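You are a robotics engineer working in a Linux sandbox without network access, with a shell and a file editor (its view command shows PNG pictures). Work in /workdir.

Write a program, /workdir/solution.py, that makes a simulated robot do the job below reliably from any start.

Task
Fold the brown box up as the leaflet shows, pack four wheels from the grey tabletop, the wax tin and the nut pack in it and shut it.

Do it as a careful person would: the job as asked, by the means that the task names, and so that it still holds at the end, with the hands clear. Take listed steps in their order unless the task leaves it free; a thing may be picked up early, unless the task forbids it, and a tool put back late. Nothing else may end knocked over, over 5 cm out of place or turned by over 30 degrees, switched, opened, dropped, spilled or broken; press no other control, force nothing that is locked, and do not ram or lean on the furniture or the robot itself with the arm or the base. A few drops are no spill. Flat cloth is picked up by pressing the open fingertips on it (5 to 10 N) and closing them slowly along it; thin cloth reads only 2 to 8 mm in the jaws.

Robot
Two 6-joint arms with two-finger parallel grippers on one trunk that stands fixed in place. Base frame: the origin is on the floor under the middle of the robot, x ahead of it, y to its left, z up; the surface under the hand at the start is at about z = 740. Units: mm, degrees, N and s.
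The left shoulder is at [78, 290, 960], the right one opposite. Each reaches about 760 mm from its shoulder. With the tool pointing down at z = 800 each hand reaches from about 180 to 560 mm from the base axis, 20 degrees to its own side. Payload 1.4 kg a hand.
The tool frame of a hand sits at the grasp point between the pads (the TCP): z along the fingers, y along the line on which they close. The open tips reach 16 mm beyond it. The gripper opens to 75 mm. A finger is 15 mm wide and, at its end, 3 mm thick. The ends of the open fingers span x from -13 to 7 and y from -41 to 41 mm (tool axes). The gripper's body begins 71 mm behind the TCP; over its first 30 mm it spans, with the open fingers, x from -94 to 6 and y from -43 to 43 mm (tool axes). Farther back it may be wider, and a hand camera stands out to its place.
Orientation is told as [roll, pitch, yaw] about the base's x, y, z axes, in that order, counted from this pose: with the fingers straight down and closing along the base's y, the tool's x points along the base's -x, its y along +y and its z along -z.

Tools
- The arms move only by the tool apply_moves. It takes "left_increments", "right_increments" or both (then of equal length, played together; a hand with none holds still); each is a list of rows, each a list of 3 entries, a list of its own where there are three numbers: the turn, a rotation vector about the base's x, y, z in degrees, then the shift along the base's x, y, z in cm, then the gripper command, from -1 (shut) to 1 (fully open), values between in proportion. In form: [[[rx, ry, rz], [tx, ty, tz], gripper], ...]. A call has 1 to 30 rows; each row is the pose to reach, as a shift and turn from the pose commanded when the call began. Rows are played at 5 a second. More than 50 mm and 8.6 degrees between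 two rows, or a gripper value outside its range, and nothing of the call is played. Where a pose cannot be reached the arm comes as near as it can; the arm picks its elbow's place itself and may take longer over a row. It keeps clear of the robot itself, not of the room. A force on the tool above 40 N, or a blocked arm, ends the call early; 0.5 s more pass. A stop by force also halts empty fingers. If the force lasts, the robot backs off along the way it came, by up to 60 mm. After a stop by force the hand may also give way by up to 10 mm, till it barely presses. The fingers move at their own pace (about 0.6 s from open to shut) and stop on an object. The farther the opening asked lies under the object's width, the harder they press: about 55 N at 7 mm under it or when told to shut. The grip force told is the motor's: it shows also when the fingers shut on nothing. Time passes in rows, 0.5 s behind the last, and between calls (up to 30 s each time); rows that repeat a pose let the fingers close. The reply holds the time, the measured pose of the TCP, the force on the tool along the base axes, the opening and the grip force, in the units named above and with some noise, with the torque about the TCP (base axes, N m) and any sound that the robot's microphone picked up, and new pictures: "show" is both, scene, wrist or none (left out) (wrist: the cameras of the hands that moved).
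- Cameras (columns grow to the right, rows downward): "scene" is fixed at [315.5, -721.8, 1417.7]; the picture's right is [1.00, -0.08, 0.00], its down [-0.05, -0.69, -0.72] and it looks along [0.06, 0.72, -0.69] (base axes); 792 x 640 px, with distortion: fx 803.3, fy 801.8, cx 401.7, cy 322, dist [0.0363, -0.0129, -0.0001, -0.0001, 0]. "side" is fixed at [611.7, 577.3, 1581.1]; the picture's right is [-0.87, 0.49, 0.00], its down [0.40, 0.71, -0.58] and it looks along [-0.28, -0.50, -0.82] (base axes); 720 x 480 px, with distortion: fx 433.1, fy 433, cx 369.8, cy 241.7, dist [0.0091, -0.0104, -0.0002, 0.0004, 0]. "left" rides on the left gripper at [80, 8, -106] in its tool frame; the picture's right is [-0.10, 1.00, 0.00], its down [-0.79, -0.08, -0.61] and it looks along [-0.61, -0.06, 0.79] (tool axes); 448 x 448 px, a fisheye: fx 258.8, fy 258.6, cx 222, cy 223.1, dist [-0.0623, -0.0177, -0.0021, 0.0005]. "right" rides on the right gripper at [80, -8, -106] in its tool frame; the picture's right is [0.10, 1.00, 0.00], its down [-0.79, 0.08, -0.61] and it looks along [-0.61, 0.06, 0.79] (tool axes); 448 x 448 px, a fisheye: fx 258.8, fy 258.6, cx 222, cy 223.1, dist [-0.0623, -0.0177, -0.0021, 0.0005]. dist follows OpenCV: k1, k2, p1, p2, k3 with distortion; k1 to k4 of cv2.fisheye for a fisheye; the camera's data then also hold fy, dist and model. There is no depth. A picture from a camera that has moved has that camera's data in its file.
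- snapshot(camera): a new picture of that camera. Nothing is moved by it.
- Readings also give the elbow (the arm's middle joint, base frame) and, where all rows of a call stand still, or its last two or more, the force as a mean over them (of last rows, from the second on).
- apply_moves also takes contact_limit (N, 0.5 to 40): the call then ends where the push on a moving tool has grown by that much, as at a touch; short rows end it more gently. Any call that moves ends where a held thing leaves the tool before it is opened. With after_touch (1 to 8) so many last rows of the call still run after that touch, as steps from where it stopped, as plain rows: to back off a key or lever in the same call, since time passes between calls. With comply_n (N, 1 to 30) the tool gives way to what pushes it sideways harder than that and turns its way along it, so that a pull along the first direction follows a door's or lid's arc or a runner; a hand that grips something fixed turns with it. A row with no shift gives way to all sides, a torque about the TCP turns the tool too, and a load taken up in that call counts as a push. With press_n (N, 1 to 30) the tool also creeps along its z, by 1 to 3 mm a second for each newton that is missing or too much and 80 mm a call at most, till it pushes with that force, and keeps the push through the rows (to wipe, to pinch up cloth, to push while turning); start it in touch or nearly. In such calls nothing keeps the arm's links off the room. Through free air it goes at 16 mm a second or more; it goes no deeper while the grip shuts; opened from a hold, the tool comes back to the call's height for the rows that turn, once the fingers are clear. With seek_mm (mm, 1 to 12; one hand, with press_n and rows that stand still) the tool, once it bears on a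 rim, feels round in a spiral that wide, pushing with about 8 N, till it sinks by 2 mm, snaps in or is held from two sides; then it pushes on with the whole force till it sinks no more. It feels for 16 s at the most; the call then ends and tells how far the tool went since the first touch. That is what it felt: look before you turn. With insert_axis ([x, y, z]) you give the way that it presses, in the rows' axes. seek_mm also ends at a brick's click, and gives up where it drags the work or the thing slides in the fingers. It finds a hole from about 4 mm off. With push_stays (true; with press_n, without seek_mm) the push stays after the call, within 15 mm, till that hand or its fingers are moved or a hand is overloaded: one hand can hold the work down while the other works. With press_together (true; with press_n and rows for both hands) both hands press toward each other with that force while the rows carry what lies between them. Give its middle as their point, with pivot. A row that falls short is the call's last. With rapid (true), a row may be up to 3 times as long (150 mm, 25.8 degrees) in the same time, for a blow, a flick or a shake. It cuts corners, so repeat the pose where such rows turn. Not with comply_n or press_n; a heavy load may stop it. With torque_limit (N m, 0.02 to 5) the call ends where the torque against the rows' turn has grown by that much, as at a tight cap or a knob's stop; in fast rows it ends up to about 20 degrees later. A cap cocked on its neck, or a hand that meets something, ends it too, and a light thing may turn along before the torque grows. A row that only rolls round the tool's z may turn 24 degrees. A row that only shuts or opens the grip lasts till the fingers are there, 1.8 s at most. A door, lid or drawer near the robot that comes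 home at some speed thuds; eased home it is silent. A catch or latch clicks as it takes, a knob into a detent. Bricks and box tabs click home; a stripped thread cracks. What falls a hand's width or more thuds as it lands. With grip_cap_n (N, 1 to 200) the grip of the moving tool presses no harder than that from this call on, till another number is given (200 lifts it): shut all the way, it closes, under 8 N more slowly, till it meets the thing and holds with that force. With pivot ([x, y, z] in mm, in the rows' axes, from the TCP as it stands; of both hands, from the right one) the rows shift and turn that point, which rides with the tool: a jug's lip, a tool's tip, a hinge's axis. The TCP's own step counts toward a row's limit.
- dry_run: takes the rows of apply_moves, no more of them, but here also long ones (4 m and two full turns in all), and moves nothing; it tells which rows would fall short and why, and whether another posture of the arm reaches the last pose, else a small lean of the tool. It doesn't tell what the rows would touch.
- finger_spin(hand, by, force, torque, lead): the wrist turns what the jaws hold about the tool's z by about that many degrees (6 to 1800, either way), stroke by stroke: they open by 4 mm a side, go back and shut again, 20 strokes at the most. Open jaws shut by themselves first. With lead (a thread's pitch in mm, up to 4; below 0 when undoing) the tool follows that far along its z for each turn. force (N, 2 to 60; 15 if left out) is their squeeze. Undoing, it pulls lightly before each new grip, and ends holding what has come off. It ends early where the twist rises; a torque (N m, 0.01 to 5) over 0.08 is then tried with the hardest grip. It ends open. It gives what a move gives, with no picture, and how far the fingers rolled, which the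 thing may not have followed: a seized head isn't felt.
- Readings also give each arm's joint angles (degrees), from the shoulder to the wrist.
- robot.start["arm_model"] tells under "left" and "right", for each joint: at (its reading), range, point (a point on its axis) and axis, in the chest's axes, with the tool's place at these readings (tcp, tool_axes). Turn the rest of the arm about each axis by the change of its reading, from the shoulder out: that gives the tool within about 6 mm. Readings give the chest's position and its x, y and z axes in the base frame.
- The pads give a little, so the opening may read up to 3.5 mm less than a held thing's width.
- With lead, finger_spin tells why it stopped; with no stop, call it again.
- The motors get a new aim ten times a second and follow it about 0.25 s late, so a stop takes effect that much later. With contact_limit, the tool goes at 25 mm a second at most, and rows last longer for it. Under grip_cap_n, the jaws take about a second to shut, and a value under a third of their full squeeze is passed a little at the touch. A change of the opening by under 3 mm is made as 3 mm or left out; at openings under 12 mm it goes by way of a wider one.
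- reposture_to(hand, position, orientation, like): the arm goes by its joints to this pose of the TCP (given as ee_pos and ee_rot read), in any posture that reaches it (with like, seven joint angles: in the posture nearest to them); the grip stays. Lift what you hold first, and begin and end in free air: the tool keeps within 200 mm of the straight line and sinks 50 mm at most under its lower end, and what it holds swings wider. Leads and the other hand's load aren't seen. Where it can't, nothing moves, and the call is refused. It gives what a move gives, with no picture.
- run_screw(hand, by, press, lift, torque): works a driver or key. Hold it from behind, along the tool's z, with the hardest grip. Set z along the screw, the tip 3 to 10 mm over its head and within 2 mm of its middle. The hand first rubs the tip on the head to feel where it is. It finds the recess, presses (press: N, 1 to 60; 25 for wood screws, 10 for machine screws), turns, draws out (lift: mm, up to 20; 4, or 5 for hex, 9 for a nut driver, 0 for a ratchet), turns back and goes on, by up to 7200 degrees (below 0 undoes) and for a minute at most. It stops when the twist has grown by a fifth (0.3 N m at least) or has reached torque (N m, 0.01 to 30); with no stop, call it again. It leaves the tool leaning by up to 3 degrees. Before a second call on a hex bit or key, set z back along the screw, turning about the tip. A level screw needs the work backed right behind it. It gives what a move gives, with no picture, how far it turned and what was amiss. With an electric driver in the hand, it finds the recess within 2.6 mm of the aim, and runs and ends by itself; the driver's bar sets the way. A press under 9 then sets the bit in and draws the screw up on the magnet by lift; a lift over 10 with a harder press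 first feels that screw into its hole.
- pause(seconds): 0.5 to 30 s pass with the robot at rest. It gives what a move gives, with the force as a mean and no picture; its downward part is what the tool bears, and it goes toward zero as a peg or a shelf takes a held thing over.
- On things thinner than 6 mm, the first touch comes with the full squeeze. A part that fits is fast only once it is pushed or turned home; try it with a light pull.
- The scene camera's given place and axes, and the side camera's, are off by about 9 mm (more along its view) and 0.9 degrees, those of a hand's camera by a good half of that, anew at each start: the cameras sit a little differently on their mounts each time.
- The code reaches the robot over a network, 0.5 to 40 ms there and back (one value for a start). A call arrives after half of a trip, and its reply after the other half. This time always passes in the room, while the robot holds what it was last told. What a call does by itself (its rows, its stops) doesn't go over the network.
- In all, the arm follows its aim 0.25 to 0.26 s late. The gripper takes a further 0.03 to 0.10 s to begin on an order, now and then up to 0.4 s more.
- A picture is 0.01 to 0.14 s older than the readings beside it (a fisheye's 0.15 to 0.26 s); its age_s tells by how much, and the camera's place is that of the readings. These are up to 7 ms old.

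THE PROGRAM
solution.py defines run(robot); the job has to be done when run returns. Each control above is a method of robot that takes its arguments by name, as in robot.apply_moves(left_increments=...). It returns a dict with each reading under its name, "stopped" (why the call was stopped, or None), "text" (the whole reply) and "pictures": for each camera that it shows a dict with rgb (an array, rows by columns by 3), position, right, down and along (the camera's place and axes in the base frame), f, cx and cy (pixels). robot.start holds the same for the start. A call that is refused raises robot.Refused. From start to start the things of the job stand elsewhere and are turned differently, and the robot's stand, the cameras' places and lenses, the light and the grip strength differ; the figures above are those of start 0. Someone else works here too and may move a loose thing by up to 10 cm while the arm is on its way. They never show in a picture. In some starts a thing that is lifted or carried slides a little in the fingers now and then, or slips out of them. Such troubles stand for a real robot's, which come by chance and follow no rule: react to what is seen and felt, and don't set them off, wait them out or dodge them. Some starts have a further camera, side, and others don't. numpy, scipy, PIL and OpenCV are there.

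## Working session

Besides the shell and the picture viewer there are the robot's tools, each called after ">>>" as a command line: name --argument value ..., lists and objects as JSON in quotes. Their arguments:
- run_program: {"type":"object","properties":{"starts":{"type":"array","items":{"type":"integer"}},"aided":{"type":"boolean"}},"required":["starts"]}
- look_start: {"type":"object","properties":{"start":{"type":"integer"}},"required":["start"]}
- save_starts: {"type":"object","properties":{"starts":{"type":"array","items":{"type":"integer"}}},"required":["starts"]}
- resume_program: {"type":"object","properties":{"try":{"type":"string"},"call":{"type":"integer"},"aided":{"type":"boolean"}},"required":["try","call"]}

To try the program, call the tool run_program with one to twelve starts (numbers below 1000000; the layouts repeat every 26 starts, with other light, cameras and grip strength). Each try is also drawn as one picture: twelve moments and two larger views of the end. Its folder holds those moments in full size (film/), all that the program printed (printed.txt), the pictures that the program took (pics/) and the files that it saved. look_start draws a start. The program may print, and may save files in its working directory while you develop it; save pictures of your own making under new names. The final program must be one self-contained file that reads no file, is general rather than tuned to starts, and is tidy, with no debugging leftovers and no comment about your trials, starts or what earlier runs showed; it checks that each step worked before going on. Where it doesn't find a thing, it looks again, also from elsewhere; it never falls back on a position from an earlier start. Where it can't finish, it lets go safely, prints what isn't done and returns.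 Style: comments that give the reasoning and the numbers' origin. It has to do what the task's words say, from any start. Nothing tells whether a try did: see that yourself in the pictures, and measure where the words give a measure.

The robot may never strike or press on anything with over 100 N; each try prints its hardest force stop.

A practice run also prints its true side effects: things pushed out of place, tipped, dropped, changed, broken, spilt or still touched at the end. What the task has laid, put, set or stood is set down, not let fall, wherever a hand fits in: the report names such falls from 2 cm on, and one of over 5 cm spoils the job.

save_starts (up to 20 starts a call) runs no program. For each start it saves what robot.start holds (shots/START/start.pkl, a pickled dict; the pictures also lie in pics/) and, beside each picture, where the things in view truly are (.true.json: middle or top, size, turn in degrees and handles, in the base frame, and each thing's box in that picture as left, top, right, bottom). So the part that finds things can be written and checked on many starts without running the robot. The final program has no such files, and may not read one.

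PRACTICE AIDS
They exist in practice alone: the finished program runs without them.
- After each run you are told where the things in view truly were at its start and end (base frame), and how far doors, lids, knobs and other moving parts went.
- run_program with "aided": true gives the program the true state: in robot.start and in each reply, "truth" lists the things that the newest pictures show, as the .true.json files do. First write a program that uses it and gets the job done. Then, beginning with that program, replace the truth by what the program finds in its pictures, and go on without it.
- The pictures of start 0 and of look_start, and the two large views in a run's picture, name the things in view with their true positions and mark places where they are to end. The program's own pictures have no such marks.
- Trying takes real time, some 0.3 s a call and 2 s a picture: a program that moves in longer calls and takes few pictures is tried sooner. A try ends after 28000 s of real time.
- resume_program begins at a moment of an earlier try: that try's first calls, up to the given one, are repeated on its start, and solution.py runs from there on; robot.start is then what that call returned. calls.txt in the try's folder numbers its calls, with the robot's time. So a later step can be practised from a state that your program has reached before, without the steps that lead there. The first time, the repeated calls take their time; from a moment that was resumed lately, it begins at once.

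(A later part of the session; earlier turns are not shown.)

```bash
cd /workdir; cat src/a_geom.py | sed -n 1,243p
```

```text
"""Folds the brown box as the leaflet shows, packs four wheels, the wax tin and the nut pack in it, and shuts it.

The box is modelled as stiff panels on creases. Fitting that model to the pictures gives the box's place, the angles
of its creases and the errors of the arms and cameras, and every move is planned on it. Card springs back, so each
flap is folded well beyond its final angle. After each step the hands go clear and the cameras check the result;
a step that has not worked is done again from the state that they show.

Units are mm, degrees and N; places are in the robot's base frame unless the box frame is named.
"""

import copy
from contextlib import suppress
from functools import partial
from typing import NamedTuple

import cv2
import numpy as np
from scipy.ndimage import map_coordinates
from scipy.spatial.distance import cdist
from scipy.spatial.transform import Rotation

A = np.array
X, Y, Z = np.eye(3)
TABLE = 740.0                               # height of the tabletop, from the robot's description
SIGN = {"left": 1, "right": -1}             # the side of the base's y on which each arm stands
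OTHER = {"left": "right", "right": "left"}
DOWN = np.diag([-1.0, 1.0, -1.0])           # tool axes at roll = pitch = yaw = 0


class Unfinished(Exception):
    """A step could not be done; the text says which."""


# ---------------------------------------------------------------- geometry

def turn(vector):
    """The rotation matrix for a rotation vector."""
    return cv2.Rodrigues(np.radians(A(vector, float)))[0]


def turn_vector(matrix):
    return np.degrees(cv2.Rodrigues(np.ascontiguousarray(matrix))[0].ravel())


def unit(vectors):
    vectors = A(vectors, float)
    return vectors / (np.linalg.norm(vectors, axis=-1, keepdims=True) + 1e-12)


def sin(angle):
    return np.sin(np.radians(angle))


def cos(angle):
    return np.cos(np.radians(angle))


def rows_dot(a, b):
    return (a * b).sum(-1)


def steps(first, last, size=10):
    """Even steps of at most that size, from beyond the first value to the last."""
    return np.linspace(first, last, 2 + int(abs(last - first) / size))[1:]


# ---------------------------------------------------------------- the arm
# Link sizes and ranges are those of robot.start["arm_model"], without its joint that never moves.

JOINT_RANGE = A([[-148, 173], [-88, 118], [2, 175], [-88, 88], [2, 178], [-118, 118]], float)
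JOINT_STIFFNESS = A([80, 80, 80, 10, 10, 10], float)        # N m / rad, measured by leaning on the table
JOINT_LAG = A([0.17, 0.70, 0.42, 0.28, 0.35, 0.33])         # degrees by which friction stops a joint short
SHOULDER = {hand: A([60.0, 300.0 * s, 960.0]) for hand, s in SIGN.items()}      # on the first joint's axis
WRIST_TO_TCP = A([44.0, 0.0, 166.3])


def forward(hand, q):
    """TCP, tool axes, and a point and the axis of each joint."""
    s = SIGN[hand]
    points = A([[60, 0, 960], [80, 0, 960], [80, 0, 1224], [325, 0, 1284], [325, 0, 1210], [325, 0, 1210]]) + 300 * s * Y
    axes = A([-s * Z, Y, Y, Y, s * X, s * Z])
    tcp = points[5] + DOWN @ WRIST_TO_TCP
    rot, shift = np.eye(3), np.zeros(3)
    for i, angle in enumerate(q - A([0, 0, 90, 90, 90, 0])):
        points[i], axes[i] = rot @ points[i] + shift, rot @ axes[i]
        step = turn(axes[i] * angle)
        rot, shift = step @ rot, step @ (shift - points[i]) + points[i]
    return rot @ tcp + shift, rot @ DOWN, points, axes


def inverse(hand, tcp, rot):
    """Joint angles (elbow up) for a tool pose, or None beyond the arm's length."""
    s = SIGN[hand]
    wrist = tcp - rot @ WRIST_TO_TCP - SHOULDER[hand]
    heading = np.arctan2(wrist[1], wrist[0])
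    outward = A([np.cos(heading), np.sin(heading), 0])
    across = np.cross(Z, outward)
    along = rot[:, 2]
    pitch = np.arctan2(-along[2], along @ outward)
    link = np.cos(pitch) * outward - np.sin(pitch) * Z
    r, h = (wrist - 74 * link) @ outward - 20, (wrist - 74 * link)[2]
    upper, fore, span = 264.0, np.hypot(245, 60), np.hypot(r, h)
    if not 30 < span < upper + fore:
        return None
    rise = np.arctan2(h, r) + np.arccos((upper ** 2 + span ** 2 - fore ** 2) / (2 * upper * span))
    slope = np.arctan2(h - upper * np.sin(rise), r - upper * np.cos(rise)) - np.arctan2(60, 245)
    unrolled = np.cross(across, link)
    roll = np.arctan2(np.cross(unrolled, rot[:, 0]) @ along, unrolled @ rot[:, 0])
    sideways = np.arcsin(np.clip(along @ across, -1, 1))
    return np.degrees([-s * heading, np.pi / 2 - rise, rise - slope, pitch + slope, np.pi / 2 + s * sideways, -s * roll])


def joint_margin(q):
    """How far the nearest joint is from an end of its range."""
    return -99.0 if q is None else min((q - JOINT_RANGE[:, 0]).min(), (JOINT_RANGE[:, 1] - q).min())


def read_pose(reply, hand):
    roll, pitch, yaw = reply[hand + "_ee_rot"]
    return A(reply[hand + "_ee_pos"], float), turn(yaw * Z) @ turn(pitch * Y) @ turn(roll * X) @ DOWN


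def read_joints(reply, hand):
    return np.delete(A(reply[hand + "_joint angles"], float), 2)


# ---------------------------------------------------------------- the blank
# Box frame: origin under the middle of the floor panel, x toward the lid, y to the left, z up.
# The outlines were measured on pictures of the flat blank. Creases lie at half the card's thickness.

CARD = 3.0
HALF_X, HALF_Y, WALL = 81.5, 111.5, 50.0    # floor creases, and the height of a wall above its crease


class Panel:
    """A convex piece of the flat blank, hinged on its parent about an axis through the pivot."""

    def __init__(self, parent, pivot, axis, outline):
        self.parent, self.pivot, self.axis = parent, A([*pivot, CARD / 2]), A(axis, float)
        corners = A(outline, float)
        if cv2.contourArea(corners.astype(np.float32), oriented=True) < 0:
            corners = corners[::-1]
        edges = unit(np.roll(corners, -1, 0) - corners)
        self.corners = corners
        self.normals = np.stack([edges[:, 1], -edges[:, 0]], 1)
        self.limits = rows_dot(self.normals, corners)


def make_panels():
    def mirrored(half):
        return half + [(x, -y) for x, y in half[::-1]]

    panels = {
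        "floor": Panel(None, (0, 0), Z, mirrored([(-81.5, 111.5), (81.5, 111.5)])),
        "front wall": Panel("floor", (-81.5, 0), Y, mirrored([(-131.5, 111.5), (-81.5, 111.5)])),
        "wall top": Panel("front wall", (-131.5, 0), Y, mirrored([(-138, 108.7), (-131.5, 109)])),
        "inner wall": Panel("wall top", (-138, 0), Y, mirrored([(-185.8, 105), (-138, 108.7)])),
        "back wall": Panel("floor", (81.5, 0), -Y, mirrored([(81.5, 111.5), (131.3, 111.5)])),
        "lid": Panel("back wall", (131.3, 0), -Y, mirrored([(131.3, 108.3), (285, 108.3)])),
        "lid flap": Panel("lid", (285, 0), -Y, mirrored([(285, 103.2), (325.3, 91)])),
    }
    for side, s in SIGN.items():
        wall = side + " side"
        for name, parent, pivot, axis, outline in (
            (wall, "floor", (0, 111.5), s * X, [(-78.5, 111.5), (-78.5, 161), (78.5, 161), (78.5, 111.5)]),
            (side + " front ear", wall, (-78.5, 0), Y, [(-78.5, 114.3), (-139, 114.3), (-139, 149), (-119, 159), (-78.5, 159)]),
            (side + " back ear", wall, (78.5, 0), -Y, [(78.5, 114.3), (134.2, 114.3), (134.2, 149), (114.2, 159), (78.5, 159)]),
            (side + " lid wing", "lid", (0, 107), s * X,
             [(137.5, 108.3), (144, 122.5), (153, 132), (181, 148.3), (262, 148.3), (277.5, 108.3)]),
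        ):
            panels[name] = Panel(parent, A(pivot) * [1, s], axis, A(outline) * [1, s])
    return panels


PANELS = make_panels()
NAMES = list(PANELS)
CREASES = NAMES[1:]                         # each panel but the floor hangs on one crease, named after it


def panel_frames(angles, rot=np.eye(3), origin=np.zeros(3)):
    """For each panel the rotation and shift that take its place in the flat blank to its folded place."""
    frames = {"floor": (rot, origin)}
    for name in CREASES:
        panel = PANELS[name]
        rot, shift = frames[panel.parent]
        fold = turn(panel.axis * angles.get(name, 0.0))
        frames[name] = (rot @ fold, rot @ (panel.pivot - fold @ panel.pivot) + shift)
    return frames


def moved_by():
    """[panel, crease]: whether folding that crease moves that panel."""
    table = np.zeros((len(NAMES), len(CREASES)), bool)
    for i, name in enumerate(NAMES):
        while name != "floor":
            table[i, CREASES.index(name)] = True
            name = PANELS[name].parent
    return table


def outline_samples(spacing=6):
    """Rows of panel number, x, y and outward normal along all outlines, clear of the corners."""
    samples = []
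    for i, panel in enumerate(PANELS.values()):
        for a, b, normal in zip(panel.corners, np.roll(panel.corners, -1, 0), panel.normals):
            length = np.linalg.norm(b - a) - 4
            count = int(round(length / spacing))
            samples += [[i, *(a + unit(b - a) * (2 + length * (k + 0.5) / count)), *normal] for k in range(count)]
    return A(samples)


def cut_edges(samples):
    """Which samples lie on a cut edge; beyond the others the card goes on across a crease."""
    beyond, cut = samples[:, 1:3] + samples[:, 3:5], np.ones(len(samples), bool)
    for name in CREASES:
        for own, other in ((name, PANELS[name].parent), (PANELS[name].parent, name)):
            cut &= (samples[:, 0] != NAMES.index(own)) | (beyond @ PANELS[other].normals.T > PANELS[other].limits).any(1)
    return cut


MOVED_BY = moved_by()
OUTLINE = outline_samples()
IS_CUT = cut_edges(OUTLINE)


def rim_points(frames):
    """Points along the edges of all panels."""
    return np.vstack([np.insert(OUTLINE[OUTLINE[:, 0] == i, 1:3], 2, CARD / 2, axis=1) @ frames[name][0].T + frames[name][1]
                      for i, name in enumerate(NAMES)])


def first_hit(frames, eye, points):
    """The panel that the ray from the eye through each point meets first (-1: none), and how far behind the point."""
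    nearest, which = np.full(len(points), np.inf), np.full(len(points), -1)
    for i, (name, panel) in enumerate(PANELS.items()):
        rot, shift = frames[name]
        start, rays = (eye - shift) @ rot, (points - eye) @ rot
        for face in (0, CARD):
            reach = (face - start[2]) / np.where(np.abs(rays[:, 2]) < 1e-9, 1e-9, rays[:, 2])
            spot = start[:2] + rays[:, :2] * reach[:, None]
            hit = (reach > 0) & (reach < nearest) & (spot @ panel.normals.T <= panel.limits + 0.3).all(1)
            nearest[hit], which[hit] = reach[hit], i
    return which, (nearest - 1) * np.linalg.norm(points - eye, axis=1)
```

```bash
cd /workdir; sed -n 1,175p src/f_fold.py
```

```text
# ---------------------------------------------------------------- folding
# A crease keeps a little under 0.6 of the angle at which it was held, and resists with about 2 N mm for each mm of
# its length. The angles and pushes below follow from that, and from the blank's and the fingers' sizes.

# Places for the box (x, y, yaw). By the arm model, each step's poses lie within the joints' ranges there, and keep
# the hands clear of each other, the robot's base and the leaflet.
WORK_PLACE = (385, -55, 0)          # a hand at each side
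FRONT_PLACE = (430, -70, -50)       # the front wall faces the left hand
BACK_EARS_PLACE = (345, -85, 0)
REGRIP_PLACE = (350, 15, -50)       # the left wrist's range allows both of its holds on the front wall
LID_PLACE = (365, 0, -80)           # from here on the lid points at the right hand
WING_PLACES = {"right": (490, -27, -112), "left": (450, -15, -127)}
FLAP_PLACE = (385, -15, -75)
PACKING_PLACE = (370, -20, -40)     # the lid points away from both hands' ways into the box
SHUTTING_PLACE = (425, -25, -116)

HOLD = 16.0                         # N on the floor panel; twice what it takes to fold a wall
WRIST_TILT = {"left": 28, "right": 14}      # toward the robot: lets the wrist lean far over the box
DOUBLE_WALL = 10.0                  # thickness of the rolled front wall, with the ears in it
WALL_MIDDLE, WALL_OUTSIDE, WALL_TOP = -HALF_X + CARD, -HALF_X - CARD / 2, WALL + CARD       # its x and z in the box frame


def easy_axes(hand, place, outward):
    """Fingers down and the wrist leant outward, and also toward the shoulder where the arm would else be stretched."""
    inward = unit((SHOULDER[hand] - place)[:2])
    for lean in range(0, 50, 5):
        rot = tool_axes(0, lean * inward + [0, SIGN[hand] * outward])
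        joints = inverse(hand, place - rot @ TIP, rot)
        if joints is not None and joints[2] > 45:
            break
    return rot


class Folder(Worker):
    """Folds the box. Places are given in the flat blank's coordinates, and follow the panel that they are on."""

    def press(self, hand, x, y, force=HOLD):
        """Hold the box down with the lower edge of the shut fingers' ends."""
        spot = self.at((x, y, CARD), DOWN, 0, push=-force * Z)
        rot = easy_axes(hand, spot.place, 22)
        self.touch(hand, spot.but(rot=rot, point=TIP_EDGE if rot[2, 0] < 0 else TIP - 13 * X))

    def braced(self, hand, *aims, hold=-HOLD * Z, **options):
        """Move one hand while the other, which holds the box, leans against its push."""
        holder = self.hands.aim(OTHER[hand])
        paths = {hand: list(aims)}
        if hold is not None:
            paths[OTHER[hand]] = [holder.but(push=hold - aim.push * [1, 1, 0]) for aim in aims]
        self.both(paths, **options)

    def follow(self, hand, aims, most=14, ways=(1, 1, 1), **options):
        """Go through the aims against springy card, adding to their push what each miss shows to be lacking, along
        those of the base's axes that are given. It adds 2 N at a time, so that card that yields is not overrun."""
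        extra = np.zeros(3)
        for aim in aims:
            for _ in range(4):
                push = aim.push + extra
                push *= min(1, most / (np.linalg.norm(push) + 1e-9))
                self.braced(hand, aim.but(push=push), yielding=True, **options)
                miss = self.miss(hand) * ways
                extra = push - aim.push + np.clip(0.7 * self.hands.arms[hand].force_for(miss) * ways, -2, 2)
                if np.linalg.norm(miss) < 6:
                    break

    def check_hold(self, hand, what, thickness=CARD):
        """The pads give, so the opening reads less than the card's thickness; on nothing it reads 0."""
        if not 0.3 * thickness < self.opening(hand) < thickness + 3:
            raise Unfinished(f"the {hand} hand does not hold the {what}")

    def relax(self, hand, push=0 * Z):
        """Take the place where the hand has come to rest as its aim, so that it no longer strains the box."""
        aim = self.hands.aim(hand)
        self.go(hand, aim.but(place=self.hands.place(hand, aim.point), push=push))

    def pinch(self, hand, what, thickness=CARD, relax=True, force=200):
        """Shut the jaws on card. Under a cap on their force they take twice as long."""
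        self.go(hand, self.hands.aim(hand).but(opening=0), rest=3 if force > 55 else 6, grip_cap_n=force, yielding=True)
        self.check_hold(hand, what, thickness)
        if relax:
            self.relax(hand)

    def roll(self, hand, crease, end, push=-3 * Z, **options):
        """Swing the pinched card about its crease. The slight push keeps the crease on the table."""
        (axes, shift), start = self.belief.frames()[crease], self.angle(crease)
        axis, pivot = axes @ PANELS[crease].axis, axes @ PANELS[crease].pivot + shift
        aim = self.hands.aim(hand).but(push=push)
        self.go(hand, *[aim.turned(axis * (angle - start), pivot) for angle in steps(start, end)], **options)
        self.check_hold(hand, crease)
        self.belief.assume_crease(crease, end, 3)

    # ----- moving the box

    def is_near(self, pose, within=(18, 18, 5)):
        return (np.abs(self.belief.x[POSE] - pose) < within).all()

    def lifting_place(self):
        """Where the right hand reaches the flat blank's back ear and also, clear of the robot's base, the middle of its
        side. Sliding doesn't turn the blank, and each degree of yaw swings those points 2.3 mm outward."""
        yaw = self.belief.x[YAW]
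        return A([368 - 2.26 * yaw, -45, yaw])

    def carry_box(self, hand, pose, push=0 * Z):
        """Slide the box to that x, y and yaw with the hand that holds it."""
        change = pose - self.belief.x[POSE]
        aim, middle = self.hands.aim(hand).but(push=push), self.belief.box()[1]
        path = [aim.turned(change[2] * share * Z, middle).but(share * change * [1, 1, 0]) for share in steps(0, 1, 0.13)]
        self.go(hand, *path, rest=1)
        self.belief.x[POSE] += change

    def drag_blank(self):
        """The open fingertips hold better on the card than the card on the table (friction 0.7), so they can slide it.
        The hand and its lean are chosen so that the elbow stays well bent: a stretched arm can't keep up a push."""
        middle, goal = self.at((55, 0, CARD), DOWN, 75).place, self.lifting_place()     # about the centre of its weight
        way = goal - self.belief.x[POSE]
        hand = min(SIGN, key=lambda hand: max(np.linalg.norm(end - SHOULDER[hand]) for end in (middle, middle + way)))
        spots = [Aim(middle, leaning(heading(hand, middle), lean), 75, TIP_EDGE, -9 * Z) for lean in (15, 25, 35)]
        self.touch(hand, min(spots, key=lambda spot: self.tightness(hand, spot) + self.tightness(hand, spot.but(way))))
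        self.carry_box(hand, goal, 9 * (0.7 * unit(way) - Z))
        self.relax(hand, -9 * Z)
        self.withdraw(hand)

    def tip_box(self, hand, angle, x):
        """Pitch the box about a line across it, by the pinched wall. Returns the aims that lower it again."""
        aim = self.hands.aim(hand).but(push=0 * Z)
        aims = [aim.turned(self.way(Y) * a, self.at((x, 0, 0), DOWN, 0).place) for a in np.linspace(0, angle, 4)]
        self.go(hand, *aims, rest=1)
        return aims[::-1]

    def hold_front(self, flipped, y, height=16, lean=0, force=30):
        """The double front wall is a rigid handle for the whole box, though a hard squeeze works its tabs loose.
        The wrist's range lets the left hand hold it at yaws of 60 to -55 degrees, and flipped at -20 to -200."""
        grip = self.at((WALL_MIDDLE, y, height), tool_axes(90 if flipped else -90, (0, lean)), 40)
        self.travel("left", grip.but(70 * Z), grip.but(40 * Z), height=125)
        self.go("left", grip)
        self.pinch("left", "front wall", DOUBLE_WALL, force=force)

    def leave_front(self):
        self.withdraw("left", 70, 35)

    def take_box_to(self, pose):
        """Bring the box there and go on holding it, with the full squeeze that the work on the lid needs."""
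        if self.belief.x[YAW] > -30:
            self.hold_front(False, 25)
            self.carry_box("left", REGRIP_PLACE)
            self.leave_front()
            self.observe(["left"])
        self.hold_front(True, -68, force=200)
        self.carry_box("left", pose)
        self.observe(["right"])

    def bear_down(self):
        """The hand on the front wall presses as if on the floor panel behind it."""
        aim, spot = self.hands.aim("left"), self.at((-35, -25, 16), DOWN, 0).place
        self.go("left", aim.but(place=spot, point=(spot - aim.tcp) @ aim.rot, push=-HOLD * Z))

    def move_box(self, pose):
        """With the fingers' ends above what lies in the box; lightly, since up there a squeeze bends the wall's top."""
        self.hold_front(True, -30, 33, force=20)
        self.carry_box("left", pose)
        self.withdraw("left", 60, 35)

    # ----- the sides

    def side_pinch(self, side, angle, opening, x=0, depth=25, tilt=None):
        """The fingers astride a side wall, their ends so far down from its upper edge."""
        s = SIGN[side]
        rot = turn(-s * 90 * X) @ turn(-(WRIST_TILT[side] if tilt is None else tilt) * Y) @ DOWN
        return self.at((x, s * (HALF_Y + WALL - depth), CARD / 2), rot, opening, panel=side + " side", angle=angle)

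    def take_side(self, side, **where):
        """The jaws open 16 mm to each side of the card, and the lower finger keeps 6 mm off the table."""
        self.travel(side, self.side_pinch(side, None, 36, depth=-25, **where))
        astride = self.side_pinch(side, None, 36, **where)
```

```bash
cd /workdir; for r in 074_start3004 074_start2011 074_start2020 074_start121 074_start3001 074_start2007 074_start3002; do echo "## $r"; awk '/fold and lock/{f=1} /back ear in/{f=0} f' runs/$r/trace.txt | grep -E "roll_front|trying|OBS" | sed -E 's/^ +[0-9]+ roll_front:([0-9]+) l ([^ ]+) d ([^ ]+) F ([^ ]+) (w[0-9]+).*/\5/' | tr '\n' ' ' | sed -E 's/ +[0-9]+ roll_front:[0-9]+ r [^w]*w2[^w]*/ | /g' | cut -c1-900; echo; done
```

```text
## 074_start3004
  8 OBS 430,-70,-50 -> 428,-64,-50 err [10.9 -6.3 -0.5] 100% | w48 w54 w59 w59 w62 w62 w62 w62 w62 w62 w62 w62 w59 w59 w53 w45 w40 w37 w31 w26 w18 w11 w12 w3   34 roll_front:1797 r 11,-115,24 d 3,2,-2 F 2,1,-0 w30 box=429,-66,741,-51,0 T=8 sR=84 F=88 I=-4 feL=92 beR=-2 feR=89 sL=82   35 roll_front:1797 r 28,-116,71 d 3,0,-3 F 0,1,-2 w30 box=432,-68,741,-50,0 T=8 F=87 I=-3 sR=84 feL=92 feR=89 beR=-2 sL=82   36 roll_front:1797 r 149,-308,221 d 1,0,-2 F 2,3,1 w75 box=433,-70,741,-50,0 T=8 F=87 I=-3 feL=92 feR=89 sL=82 sR=84   37 OBS 436,-71,-51 -> 445,-75,-52 err [11.6 -5.4 -1.6] 100% F=86/86 T=80/8 I=100/-3 sL=83/82   58 OBS 445,-75,-52 -> 481,-173,-46 err [ 9.8 -6.6 -1. ] 97% F=11/10 T=7/14 I=7/3   59 OBS 385,-55,0 -> 387,-60,-1 err [10.7 -6.  -0.6] 100% T=7/14 I=7/3   60 OBS 387,-60,-1 -> 386,-60,-0 err [11.4 -6.9 -0.4] 100% T=8/14   61 OBS 430,-70,-50 -> 429,-66,-49 err [10.9 -6.2 -0.3]

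## 074_start2011
  8 OBS 430,-70,-50 -> 433,-62,-50 err [-8.1 -3.7 -0.6] 100% | w49 w55 w60 w62 w62 w62 w62 w62 w59 w59 w59 w60 w54 w44 w39 w33 w31 w24 w20 w14 w14 w8   32 roll_front:1797 r 11,-119,22 d 1,0,-2 F -0,-0,1 w30 box=446,-65,742,-51,0 sR=88 I=111 F=90 T=69 feL=90 feR=90 sL=88   33 roll_front:1797 r 29,-119,69 d 1,-1,-5 F -1,0,-2 w30 box=446,-65,742,-51,0 I=111 F=90 T=69 feL=90 sR=88 sL=88 feR=90   34 roll_front:1797 r 152,-311,219 d 1,0,-4 F 1,2,-0 w75 box=446,-65,742,-51,0 I=111 F=90 T=69 feL=90 sL=88 feR=90 sR=88   35 OBS 438,-68,-51 -> 438,-67,-52 err [-7.8 -2.4 -1.5] 100% T=80/69 I=100/111   51 OBS 438,-67,-52 -> 438,-69,-52 err [-8.5 -3.5 -1.1] 100% F=89/89 T=81/90 I=100/89 

## 074_start2020
  8 OBS 430,-70,-50 -> 431,-58,-49 err [  4.2 -10.4  -1.2] 100% | w48 w55 w55 w59 w59 w63 w63 w63 w63 w63 w63 w63 w63 w60 w60 w60 w60 w53 w45 w38 w35 w31 w22 w16 w10 w10 w8   37 roll_front:1797 r 15,-122,24 d 0,-1,-3 F 1,-1,1 w30 box=432,-55,741,-50,0 sR=88 F=90 I=109 T=71 feL=90 beR=-2 feR=90 sL=88   38 roll_front:1797 r 32,-123,71 d 3,-1,-3 F -1,-1,-3 w30 box=432,-55,742,-50,0 F=90 I=109 T=71 feL=90 sR=88 beR=-2 feR=90 sL=88   39 roll_front:1797 r 153,-314,220 d 2,-0,-3 F 0,2,-0 w75 box=432,-55,742,-50,0 F=90 I=109 T=71 feL=90 feR=90 sL=88 sR=88   40 OBS 438,-63,-51 -> 437,-66,-51 err [  4.6 -10.5  -1.4] 90% T=80/71 I=100/109   56 OBS 437,-66,-51 -> 437,-66,-51 err [  3.8 -10.8  -1.2] 99% F=89/89 T=81/92 I=100/87 

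## 074_start121
  8 OBS 430,-70,-50 -> 431,-65,-50 err [ 0.3 -1.1  0.3] 97% | w49 w55 w55 w60 w60 w62 w62 w62 w62 w63 w62 w62 w62 w59 w59 w60 w60 w54 w44 w39 w36 w32 w32 w32 w23 w18 w13 w13 w8   39 roll_front:1797 r 11,-117,25 d 2,-0,-2 F 1,1,-0 w30 box=437,-72,741,-52,0 sR=88 I=111 F=90 T=69 feL=90 beR=-3 feR=90 sL=88   40 roll_front:1797 r 28,-117,72 d 1,-1,-3 F -1,0,-1 w30 box=437,-72,741,-52,0 I=111 F=90 T=69 feL=90 sR=88 beR=-3 sL=88 feR=90   41 roll_front:1797 r 150,-307,220 d 1,-2,-3 F 2,3,1 w75 box=437,-72,741,-52,0 I=111 F=90 T=69 feL=90 sL=88 feR=90 sR=88   42 OBS 437,-72,-52 -> 438,-73,-52 err [ 0.7 -0.6 -0.3] 95% T=80/69 I=100/111   58 OBS 438,-73,-52 -> 438,-73,-52 err [ 0.7 -1.  -0.1] 100% F=89/89 T=81/92 I=100/88 

## 074_start3001
  8 OBS 430,-70,-50 -> 433,-63,-49 err [-5.3  0.4  0.5] 99% | w48 w55 w55 w59 w63 w63 w63 w60 w53 w53 w53 w45 w39 w36 w36 w36 w36 w30 w22 w19 w14 w14 w9   33 roll_front:1797 r 11,-118,24 d 3,1,-4 F 2,1,2 w30 box=445,-72,741,-52,0 sR=89 I=111 F=90 T=69 feL=90 beR=-2 feR=90 sL=88   34 roll_front:1797 r 28,-119,71 d 2,-1,-5 F -2,-1,-1 w30 box=445,-72,741,-52,0 I=111 F=90 T=69 feL=90 sR=89 beR=-2 sL=88 feR=90   35 roll_front:1797 r 151,-310,220 d 1,-0,-5 F 2,3,1 w75 box=445,-72,741,-52,0 I=111 F=90 T=69 feL=90 sL=88 feR=90 sR=89   36 OBS 439,-70,-52 -> 440,-70,-53 err [-4.9  2.1 -0.7] 100% T=80/69 I=100/111   52 OBS 440,-70,-53 -> 440,-71,-52 err [-5.3  0.6 -0.2] 100% F=88/89 T=81/91 I=100/88 

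## 074_start2007
  9 OBS 430,-70,-50 -> 428,-65,-50 err [5.7 9.7 1.4] 100% | w48 w55 w55 w59 w59 w59 w63 w63 w63 w63 w63 w60 w53 w44 w45 w39 w36 w29 w22 w19 w12 w12 w8   34 roll_front:1797 r 11,-113,23 d 0,1,-1 F 2,1,1 w30 box=430,-83,741,-53,0 sR=88 F=90 I=110 T=70 feL=90 beR=-2 feR=90 sL=88   35 roll_front:1797 r 28,-114,70 d 2,1,-2 F -0,-0,-2 w30 box=430,-83,741,-53,0 F=90 I=110 T=70 feL=90 sR=88 beR=-2 feR=90 sL=88   36 roll_front:1797 r 150,-306,220 d 3,-0,-2 F 3,2,1 w75 box=430,-83,741,-53,0 F=90 I=110 T=70 feL=90 feR=90 sL=88 sR=88   37 OBS 434,-72,-51 -> 435,-72,-52 err [ 5.4 11.3  0.8] 95% T=80/70 I=100/110   53 OBS 435,-72,-52 -> 435,-73,-52 err [ 4.9 10.3  1.1] 100% F=90/89 T=81/91 I=100/88 

## 074_start3002
  9 OBS 430,-70,-50 -> 429,-67,-50 err [-1.8  0.1  0. ] 100% | w48 w54 w59 w59 w59 w59 w62 w62 w62 w62 w62 w62 w59 w53 w44 w44 w39 w36 w32 w23 w18 w12 w12 w8   35 roll_front:1797 r 11,-114,25 d 1,-0,-3 F -0,-2,0 w30 box=437,-74,741,-52,0 sR=89 I=112 F=90 T=68 feL=90 beR=-2 feR=90 sL=88   36 roll_front:1797 r 28,-115,72 d 2,1,-4 F -0,-1,-1 w30 box=437,-74,741,-52,0 I=112 F=90 T=68 feL=90 sR=89 beR=-2 feR=90 sL=88   37 roll_front:1797 r 150,-305,220 d 0,-0,-3 F 4,2,1 w75 box=437,-74,741,-52,0 I=112 F=90 T=68 feL=90 feR=90 sL=88 sR=89   38 OBS 435,-73,-52 -> 435,-74,-52 err [-1.7  0.5 -0.1] 99% T=80/68 I=100/112   54 OBS 435,-74,-52 -> 435,-74,-52 err [-1.6 -0.1  0.1] 100% F=89/89 T=81/91 I=100/88 
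```

```bash
cd /workdir; awk '/fold and lock/{f=1} /back ear in/{f=0} f' runs/074_start3004/trace.txt | sed -n 22,100p | cut -c1-170; grep -n "RESTING_SHAPES" -A12 src/b_see.py | head -90
```

```text
  14 roll_front:1787 l -47,25,75 d -5,-2,-4 F -6,0,5 w62 box=425,-65,741,-51,0 sR=88 T=45 I=13 F=91 feL=101 beR=-2 feR=112 sL=78
  15 roll_front:1787 l -47,25,75 d -4,-2,-5 F -4,-1,4 w62 box=425,-65,741,-51,0 sR=88 T=48 I=13 F=91 feL=102 beR=-2 feR=112 sL=79
  16 roll_front:1787 l -47,25,75 d -4,-1,-5 F -3,-2,6 w62 box=425,-65,741,-51,0 sR=88 T=48 I=12 F=91 feL=102 beR=-2 feR=112 sL=79
  17 roll_front:1787 l -47,25,75 d -3,-1,-5 F -0,-0,4 w62 box=425,-65,741,-51,0 sR=88 T=48 I=12 F=91 feL=102 beR=-2 feR=112 sL=79
  18 roll_front:1789 l -43,25,67 d -4,-4,-8 F -5,0,7 w62 box=425,-65,741,-51,0 T=68 sR=88 F=91 I=12 feL=106 beR=-2 feR=112 sL=84
  19 roll_front:1789 l -43,25,67 d -3,-4,-8 F -4,0,5 w62 box=425,-65,741,-51,0 T=68 sR=88 F=91 I=12 feL=106 beR=-2 feR=112 sL=84
  20 roll_front:1789 l -43,25,67 d -3,-3,-7 F -2,-0,4 w62 box=425,-65,741,-51,0 T=68 sR=88 F=91 I=11 feL=106 beR=-2 feR=112 sL=84
  21 roll_front:1789 l -43,25,67 d -0,-3,-5 F -4,-0,2 w62 box=425,-65,741,-51,0 T=67 sR=88 I=9 F=91 feL=105 beR=-2 feR=111 sL=84
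  22 roll_front:1789 l -41,25,59 d 9,-1,7 F -6,0,1 w59 box=425,-65,741,-51,0 sR=88 T=35 F=82 feL=92 beR=-2 feR=89 sL=82
  23 roll_front:1789 l -41,25,59 d 2,-2,-3 F -2,0,1 w59 box=425,-65,741,-51,0 sR=88 T=35 F=68 feL=92 beR=-2 feR=89 sL=82
  24 roll_front:1789 l -40,25,50 d 0,-1,-3 F -7,-1,-0 w53 box=425,-65,741,-51,0 sR=88 T=35 F=72 feL=92 beR=-2 feR=89 sL=82
  25 roll_front:1789 l -41,25,42 d 1,-1,0 F -8,0,0 w45 box=425,-65,741,-51,0 sR=88 T=35 F=84 feL=92 beR=-2 feR=89 sL=82
  26 roll_front:1789 l -44,25,34 d 1,-1,2 F -10,0,1 w40 box=425,-65,741,-51,0 sR=88 T=35 F=88 feL=92 beR=-2 feR=89 sL=82
  27 roll_front:1790 l -83,25,24 d -2,-3,-4 F -8,0,10 w37 box=425,-65,741,-51,0 sR=88 F=85 T=36 feL=92 beR=-2 feR=89 sL=82
  28 roll_front:1790 l -83,25,19 d -1,-4,-1 F -0,0,9 w31 box=425,-65,741,-51,0 sR=88 F=87 T=37 feL=92 beR=-2 feR=89 sL=82
  29 roll_front:1793 l -83,25,20 d -1,-3,-1 F 1,0,6 w26 box=425,-65,741,-51,0 sR=88 F=86 T=35 feL=92 beR=-2 feR=89 sL=82
  30 roll_front:1793 l -83,25,20 d -1,-3,4 F 1,1,4 w18 box=425,-65,742,-51,0 sR=88 F=86 T=27 feL=92 beR=-2 feR=89 sL=82
  31 roll_front:1793 l -83,25,20 d -8,-3,4 F -4,2,10 w11 box=427,-66,741,-51,0 sR=88 F=77 T=29 feL=92 beR=-2 feR=89 sL=82
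  32 roll_front:1793 l -83,25,20 d 3,-21,14 F -7,-9,10 w12 box=427,-66,741,-51,0 T=16 F=90 sR=88 I=-4 feL=92 beR=-2 feR=90 sL=82
  33 roll_front:1793 l -83,25,20 d 0,-21,15 F -2,-6,8 w3 box=427,-66,741,-51,0 T=8 F=90 sR=88 I=-4 feL=92 beR=-2 feR=90 sL=82
  33 relax:1480 l -83,4,35 d -2,-4,0 F -6,-1,1 w3 
  34 roll_front:1797 r 11,-115,24 d 3,2,-2 F 2,1,-0 w30 box=429,-66,741,-51,0 T=8 sR=84 F=88 I=-4 feL=92 beR=-2 feR=89 sL=82
  35 roll_front:1797 r 28,-116,71 d 3,0,-3 F 0,1,-2 w30 box=432,-68,741,-50,0 T=8 F=87 I=-3 sR=84 feL=92 feR=89 beR=-2 sL=82
  36 roll_front:1797 r 149,-308,221 d 1,0,-2 F 2,3,1 w75 box=433,-70,741,-50,0 T=8 F=87 I=-3 feL=92 feR=89 sL=82 sR=84
  36 look_at:1108 r 0,0,0 d 1,1,1 F -0,2,0 w75 box=433,-70,741,-50,0 T=8 F=86 I=-3 feL=92 feR=89 sL=82 sR=84 beR=-2
  36 observe:1126 r 149,-308,221 d -1,-1,-1 F -4,-1,-1 w75 
  37 OBS 436,-71,-51 -> 445,-75,-52 err [11.6 -5.4 -1.6] 100% F=86/86 T=80/8 I=100/-3 sL=83/82
  38 lock_front:1807 l -92,-1,35 d 6,-2,1 F -4,-1,-0 w3 box=436,-72,742,-50,0 T=8 F=86 I=-3 feL=92 feR=89 sL=82 sR=84
  39 lock_front:1808 r -79,-90,65 d -12,1,36 F 1,-8,26 w0 box=437,-72,742,-51,0 T=16 F=76 I=-4 feL=92 feR=89 sR=84 sL=82
  40 lock_front:1808 r -78,-90,49 d -8,12,12 F 0,-0,7 w0 box=473,-96,747,-51,3 I=15 T=68 F=7 feR=89 feL=91 sR=83 sL=81
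  41 lock_front:1808 r -78,-90,52 d -5,4,0 F 0,1,20 w0 box=472,-96,752,-51,5 I=15 T=75 feR=89 feL=91 sR=83 sL=81
  42 lock_front:1810 r -78,-90,53 d -6,4,-1 F -1,1,21 w0 box=472,-96,752,-51,5 I=15 T=75 feR=89 feL=91 sR=83 sL=81
  43 lock_front:1811 l -92,-1,35 d 1,2,-7 F -1,0,-0 w15 box=479,-116,743,-50,0 I=8 T=53 feR=89 feL=91 sR=83 sL=81
  44 lock_front:1810 r -78,-90,53 d -8,-4,-9 F -2,3,19 w0 box=479,-116,742,-50,0 I=8 T=53 feR=89 feL=91 sR=83 sL=81
  45 lock_front:1811 l -92,-1,35 d 13,2,-1 F -4,-1,1 w3 box=479,-116,742,-50,0 I=18 T=66 feR=89 feL=91 sR=83 sL=81
  46 lock_front:1810 r -78,-90,53 d 9,-5,-6 F 1,-0,25 w0 box=479,-116,742,-50,0 I=19 T=66 feR=89 feL=91 sR=83 sL=81
  47 lock_front:1811 l -92,-1,35 d 11,-3,-2 F 0,0,0 w14 box=455,-174,743,-41,0 feL=91 T=5 F=-3 feR=88 sL=81 sR=83
  48 lock_front:1810 r -78,-90,53 d 9,-85,-48 F -0,-0,-0 w0 box=455,-174,743,-41,0 feL=91 T=5 F=-3 feR=88 sL=81 sR=83
  49 lock_front:1811 l -92,-1,35 d 9,-2,-1 F -0,-0,0 w0 box=455,-174,743,-41,0 feL=91 T=5 F=-2 feR=88 sL=81 sR=83
  50 lock_front:1810 r -78,-90,53 d 13,-91,-49 F -0,1,2 w0 box=454,-176,743,-40,0 feL=91 T=3 feR=88 F=-2 sL=81 sR=83
  51 lock_front:1811 l -92,-1,35 d 9,-2,-2 F 3,1,0 w14 box=454,-176,743,-40,0 feL=91 T=3 feR=88 F=-2 sL=81 sR=83
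  52 lock_front:1814 l -92,-1,35 d 9,-2,-1 F 1,-0,-0 w30 box=454,-176,743,-40,0 feL=91 T=3 feR=88 F=-2 sL=81 sR=83
  53 lock_front:1814 l -92,22,85 d 8,0,-2 F -5,-3,-1 w30 box=454,-176,743,-40,0 feL=91 T=3 feR=88 F=-2 sL=81 sR=83
  54 lock_front:1819 l -92,38,122 d 8,1,-4 F -5,-2,-1 w30 box=454,-176,743,-40,0 T=3 feR=88 F=-2 feL=91 sL=81 sR=83
  55 lock_front:1819 l -328,62,221 d 9,-1,-1 F 3,2,2 w75 box=454,-176,743,-40,0 T=2 feR=88 F=-2 sR=83 feL=91 sL=81 beR=-2
  resync left [-5.   7.3  0.6]
  56 lock_front:1820 r -79,-95,83 d -0,1,0 F -1,1,-1 w0 box=471,-166,742,-45,0 I=3 T=14 F=10 feR=88 feL=91 sR=83 sL=81 beR=-2
  57 lock_front:1820 r 143,-311,220 d -1,-1,1 F -1,1,-2 w75 box=471,-166,742,-45,0 sR=83 beR=-2 feR=88 I=3 F=10 T=14
  57 look_at:1108 l -57,-0,25 d -2,-0,-2 F -3,0,-1 w75 box=471,-166,742,-45,0 I=3 T=14 feL=91 F=10 feR=88 sR=83 beR=-2 sL=81
  57 observe:1126 l -328,62,221 d -1,1,0 F 4,1,2 w75 
  57 look_at:1108 r -57,-0,25 d 1,-2,-2 F -0,-2,-0 w75 box=471,-166,742,-45,0 I=3 T=14 feR=88 F=10 feL=91 sR=83 sL=81 beR=-2
  57 observe:1126 r 143,-311,220 d 0,-1,1 F 1,3,1 w75 
  58 OBS 445,-75,-52 -> 481,-173,-46 err [ 9.8 -6.6 -1. ] 97% F=11/10 T=7/14 I=7/3
  58 take_side:1579 r -0,-120,76 d -0,-1,-1 F 1,-1,1 w35 
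  58 take_side:1581 r 0,-114,26 d 0,-2,-2 F 0,-1,2 w35 
  58 take_side:1582 r 0,-114,26 d 0,-1,-1 F 0,-0,2 w2 
  58 relax:1480 r 0,-116,25 d 1,-1,0 F 1,2,4 w2 
  58 hold_right:1588 r 0,-115,25 d 0,0,-0 F -1,-2,2 w2 
  58 carry_box:1514 r -68,-67,25 d 2,-1,1 F 0,-2,2 w2 
  58 look_at:1108 l 0,0,0 d -1,-0,-1 F -1,2,1 w75 box=376,-54,742,0,0 sR=85 feR=88 beR=-2 feL=91 F=11 sL=81 T=14
  58 observe:1126 l -95,275,221 d -0,0,1 F 3,-2,-1 w75 
  59 OBS 385,-55,0 -> 387,-60,-1 err [10.7 -6.  -0.6] 100% T=7/14 I=7/3
  59 return_to_:1595 r -1,-110,25 d -0,-0,0 F -1,-1,1 w30 
  59 return_to_:1595 r -13,-114,73 d 1,1,2 F 3,-0,-1 w30 
  59 return_to_:1595 r -94,-321,221 d 0,-1,-0 F 0,1,-1 w75 
  59 look_at:1108 l 0,0,0 d -1,-0,-1 F -2,2,-0 w75 box=375,-53,742,0,0 feL=91 sL=81 F=11 T=14 I=3 feR=88 sR=84
  59 observe:1126 l -100,279,221 d -0,0,0 F 1,0,1 w75 
  59 look_at:1108 r 0,0,0 d -3,1,-3 F 1,-0,2 w75 box=375,-53,742,0,0 feR=88 sR=84 F=11 T=14 I=3 feL=91 sL=81 beR=-2
  59 observe:1126 r -94,-321,221 d -0,1,2 F -3,0,-3 w75 
  60 OBS 387,-60,-1 -> 386,-60,-0 err [11.4 -6.9 -0.4] 100% T=8/14
  60 take_side:1579 r 15,-120,76 d 1,-1,-0 F -6,-1,0 w36 
  60 take_side:1581 r 15,-114,26 d -1,-0,-0 F 3,-0,0 w36 
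  60 take_side:1582 r 15,-114,26 d -3,-1,-2 F -4,-1,2 w2 
  60 relax:1480 r 12,-115,24 d -2,0,0 F 6,1,-1 w2 
  60 hold_for_f:1751 r 12,-111,24 d -1,-0,1 F -4,-1,1 w2 
  60 carry_box:1514 r -33,-91,24 d -0,1,-1 F 3,1,-3 w2 
  60 look_at:1108 l 0,0,0 d -4,-1,-4 F -0,1,1 w75 box=418,-60,742,-49,0 sR=92 beR=-2 feR=88 I=3 T=14 F=11 feL=91
  60 observe:1126 l -312,79,221 d -1,1,1 F 0,-0,-2 w75 
  61 OBS 430,-70,-50 -> 429,-66,-49 err [10.9 -6.2 -0.3] 92% T=7/14 I=7/3
154:RESTING_SHAPES = {FRONT_CREASES: [(0, 0, 0), (52, 5, 5), (52, 35, 15), (52, 50, 55), (90, 80, 100)],
155-                  LID_CREASES: [(35, 0, 70), (52, 25, 70), (56, 52, 72), (84, 80, 80), (88, 92, 88)]}
156-
157-
158-class Belief:
159-    """A Kalman filter over the box's pose, its crease angles, and the errors of arms and cameras.
160-
161-    The hands are up to 6 degrees from where they are read, which is far too much for 3 mm card.
162-    Fitting the blank's outline in the hands' pictures measures those errors along with the box.
163-    """
164-
165-    def __init__(self):
166-        self.x = np.zeros(len(FIRST_SPREAD))
--
425:        if creases in RESTING_SHAPES:
426:            shapes = [[(name, value, 8) for name, value in zip(creases, shape)] for shape in RESTING_SHAPES[creases]]
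427-            _, share, trial = max((self.found_as(shape, *search) for shape in shapes), key=lambda found: found[0])
428-        else:
429-            _, share, trial = self.found_as([], *search)
430-            for name in creases:
431-                trial.assume_crease(name, trial.scan(*search[:2], name), 2)
432-            if creases:
433-                _, share, trial = self.found_as([(name, trial.angles()[name], 2) for name in creases], *search)
434-        if share > 0.65:
435-            self.x, self.cov = trial.x, trial.cov
436-        return share > 0.65
437-
438-
```

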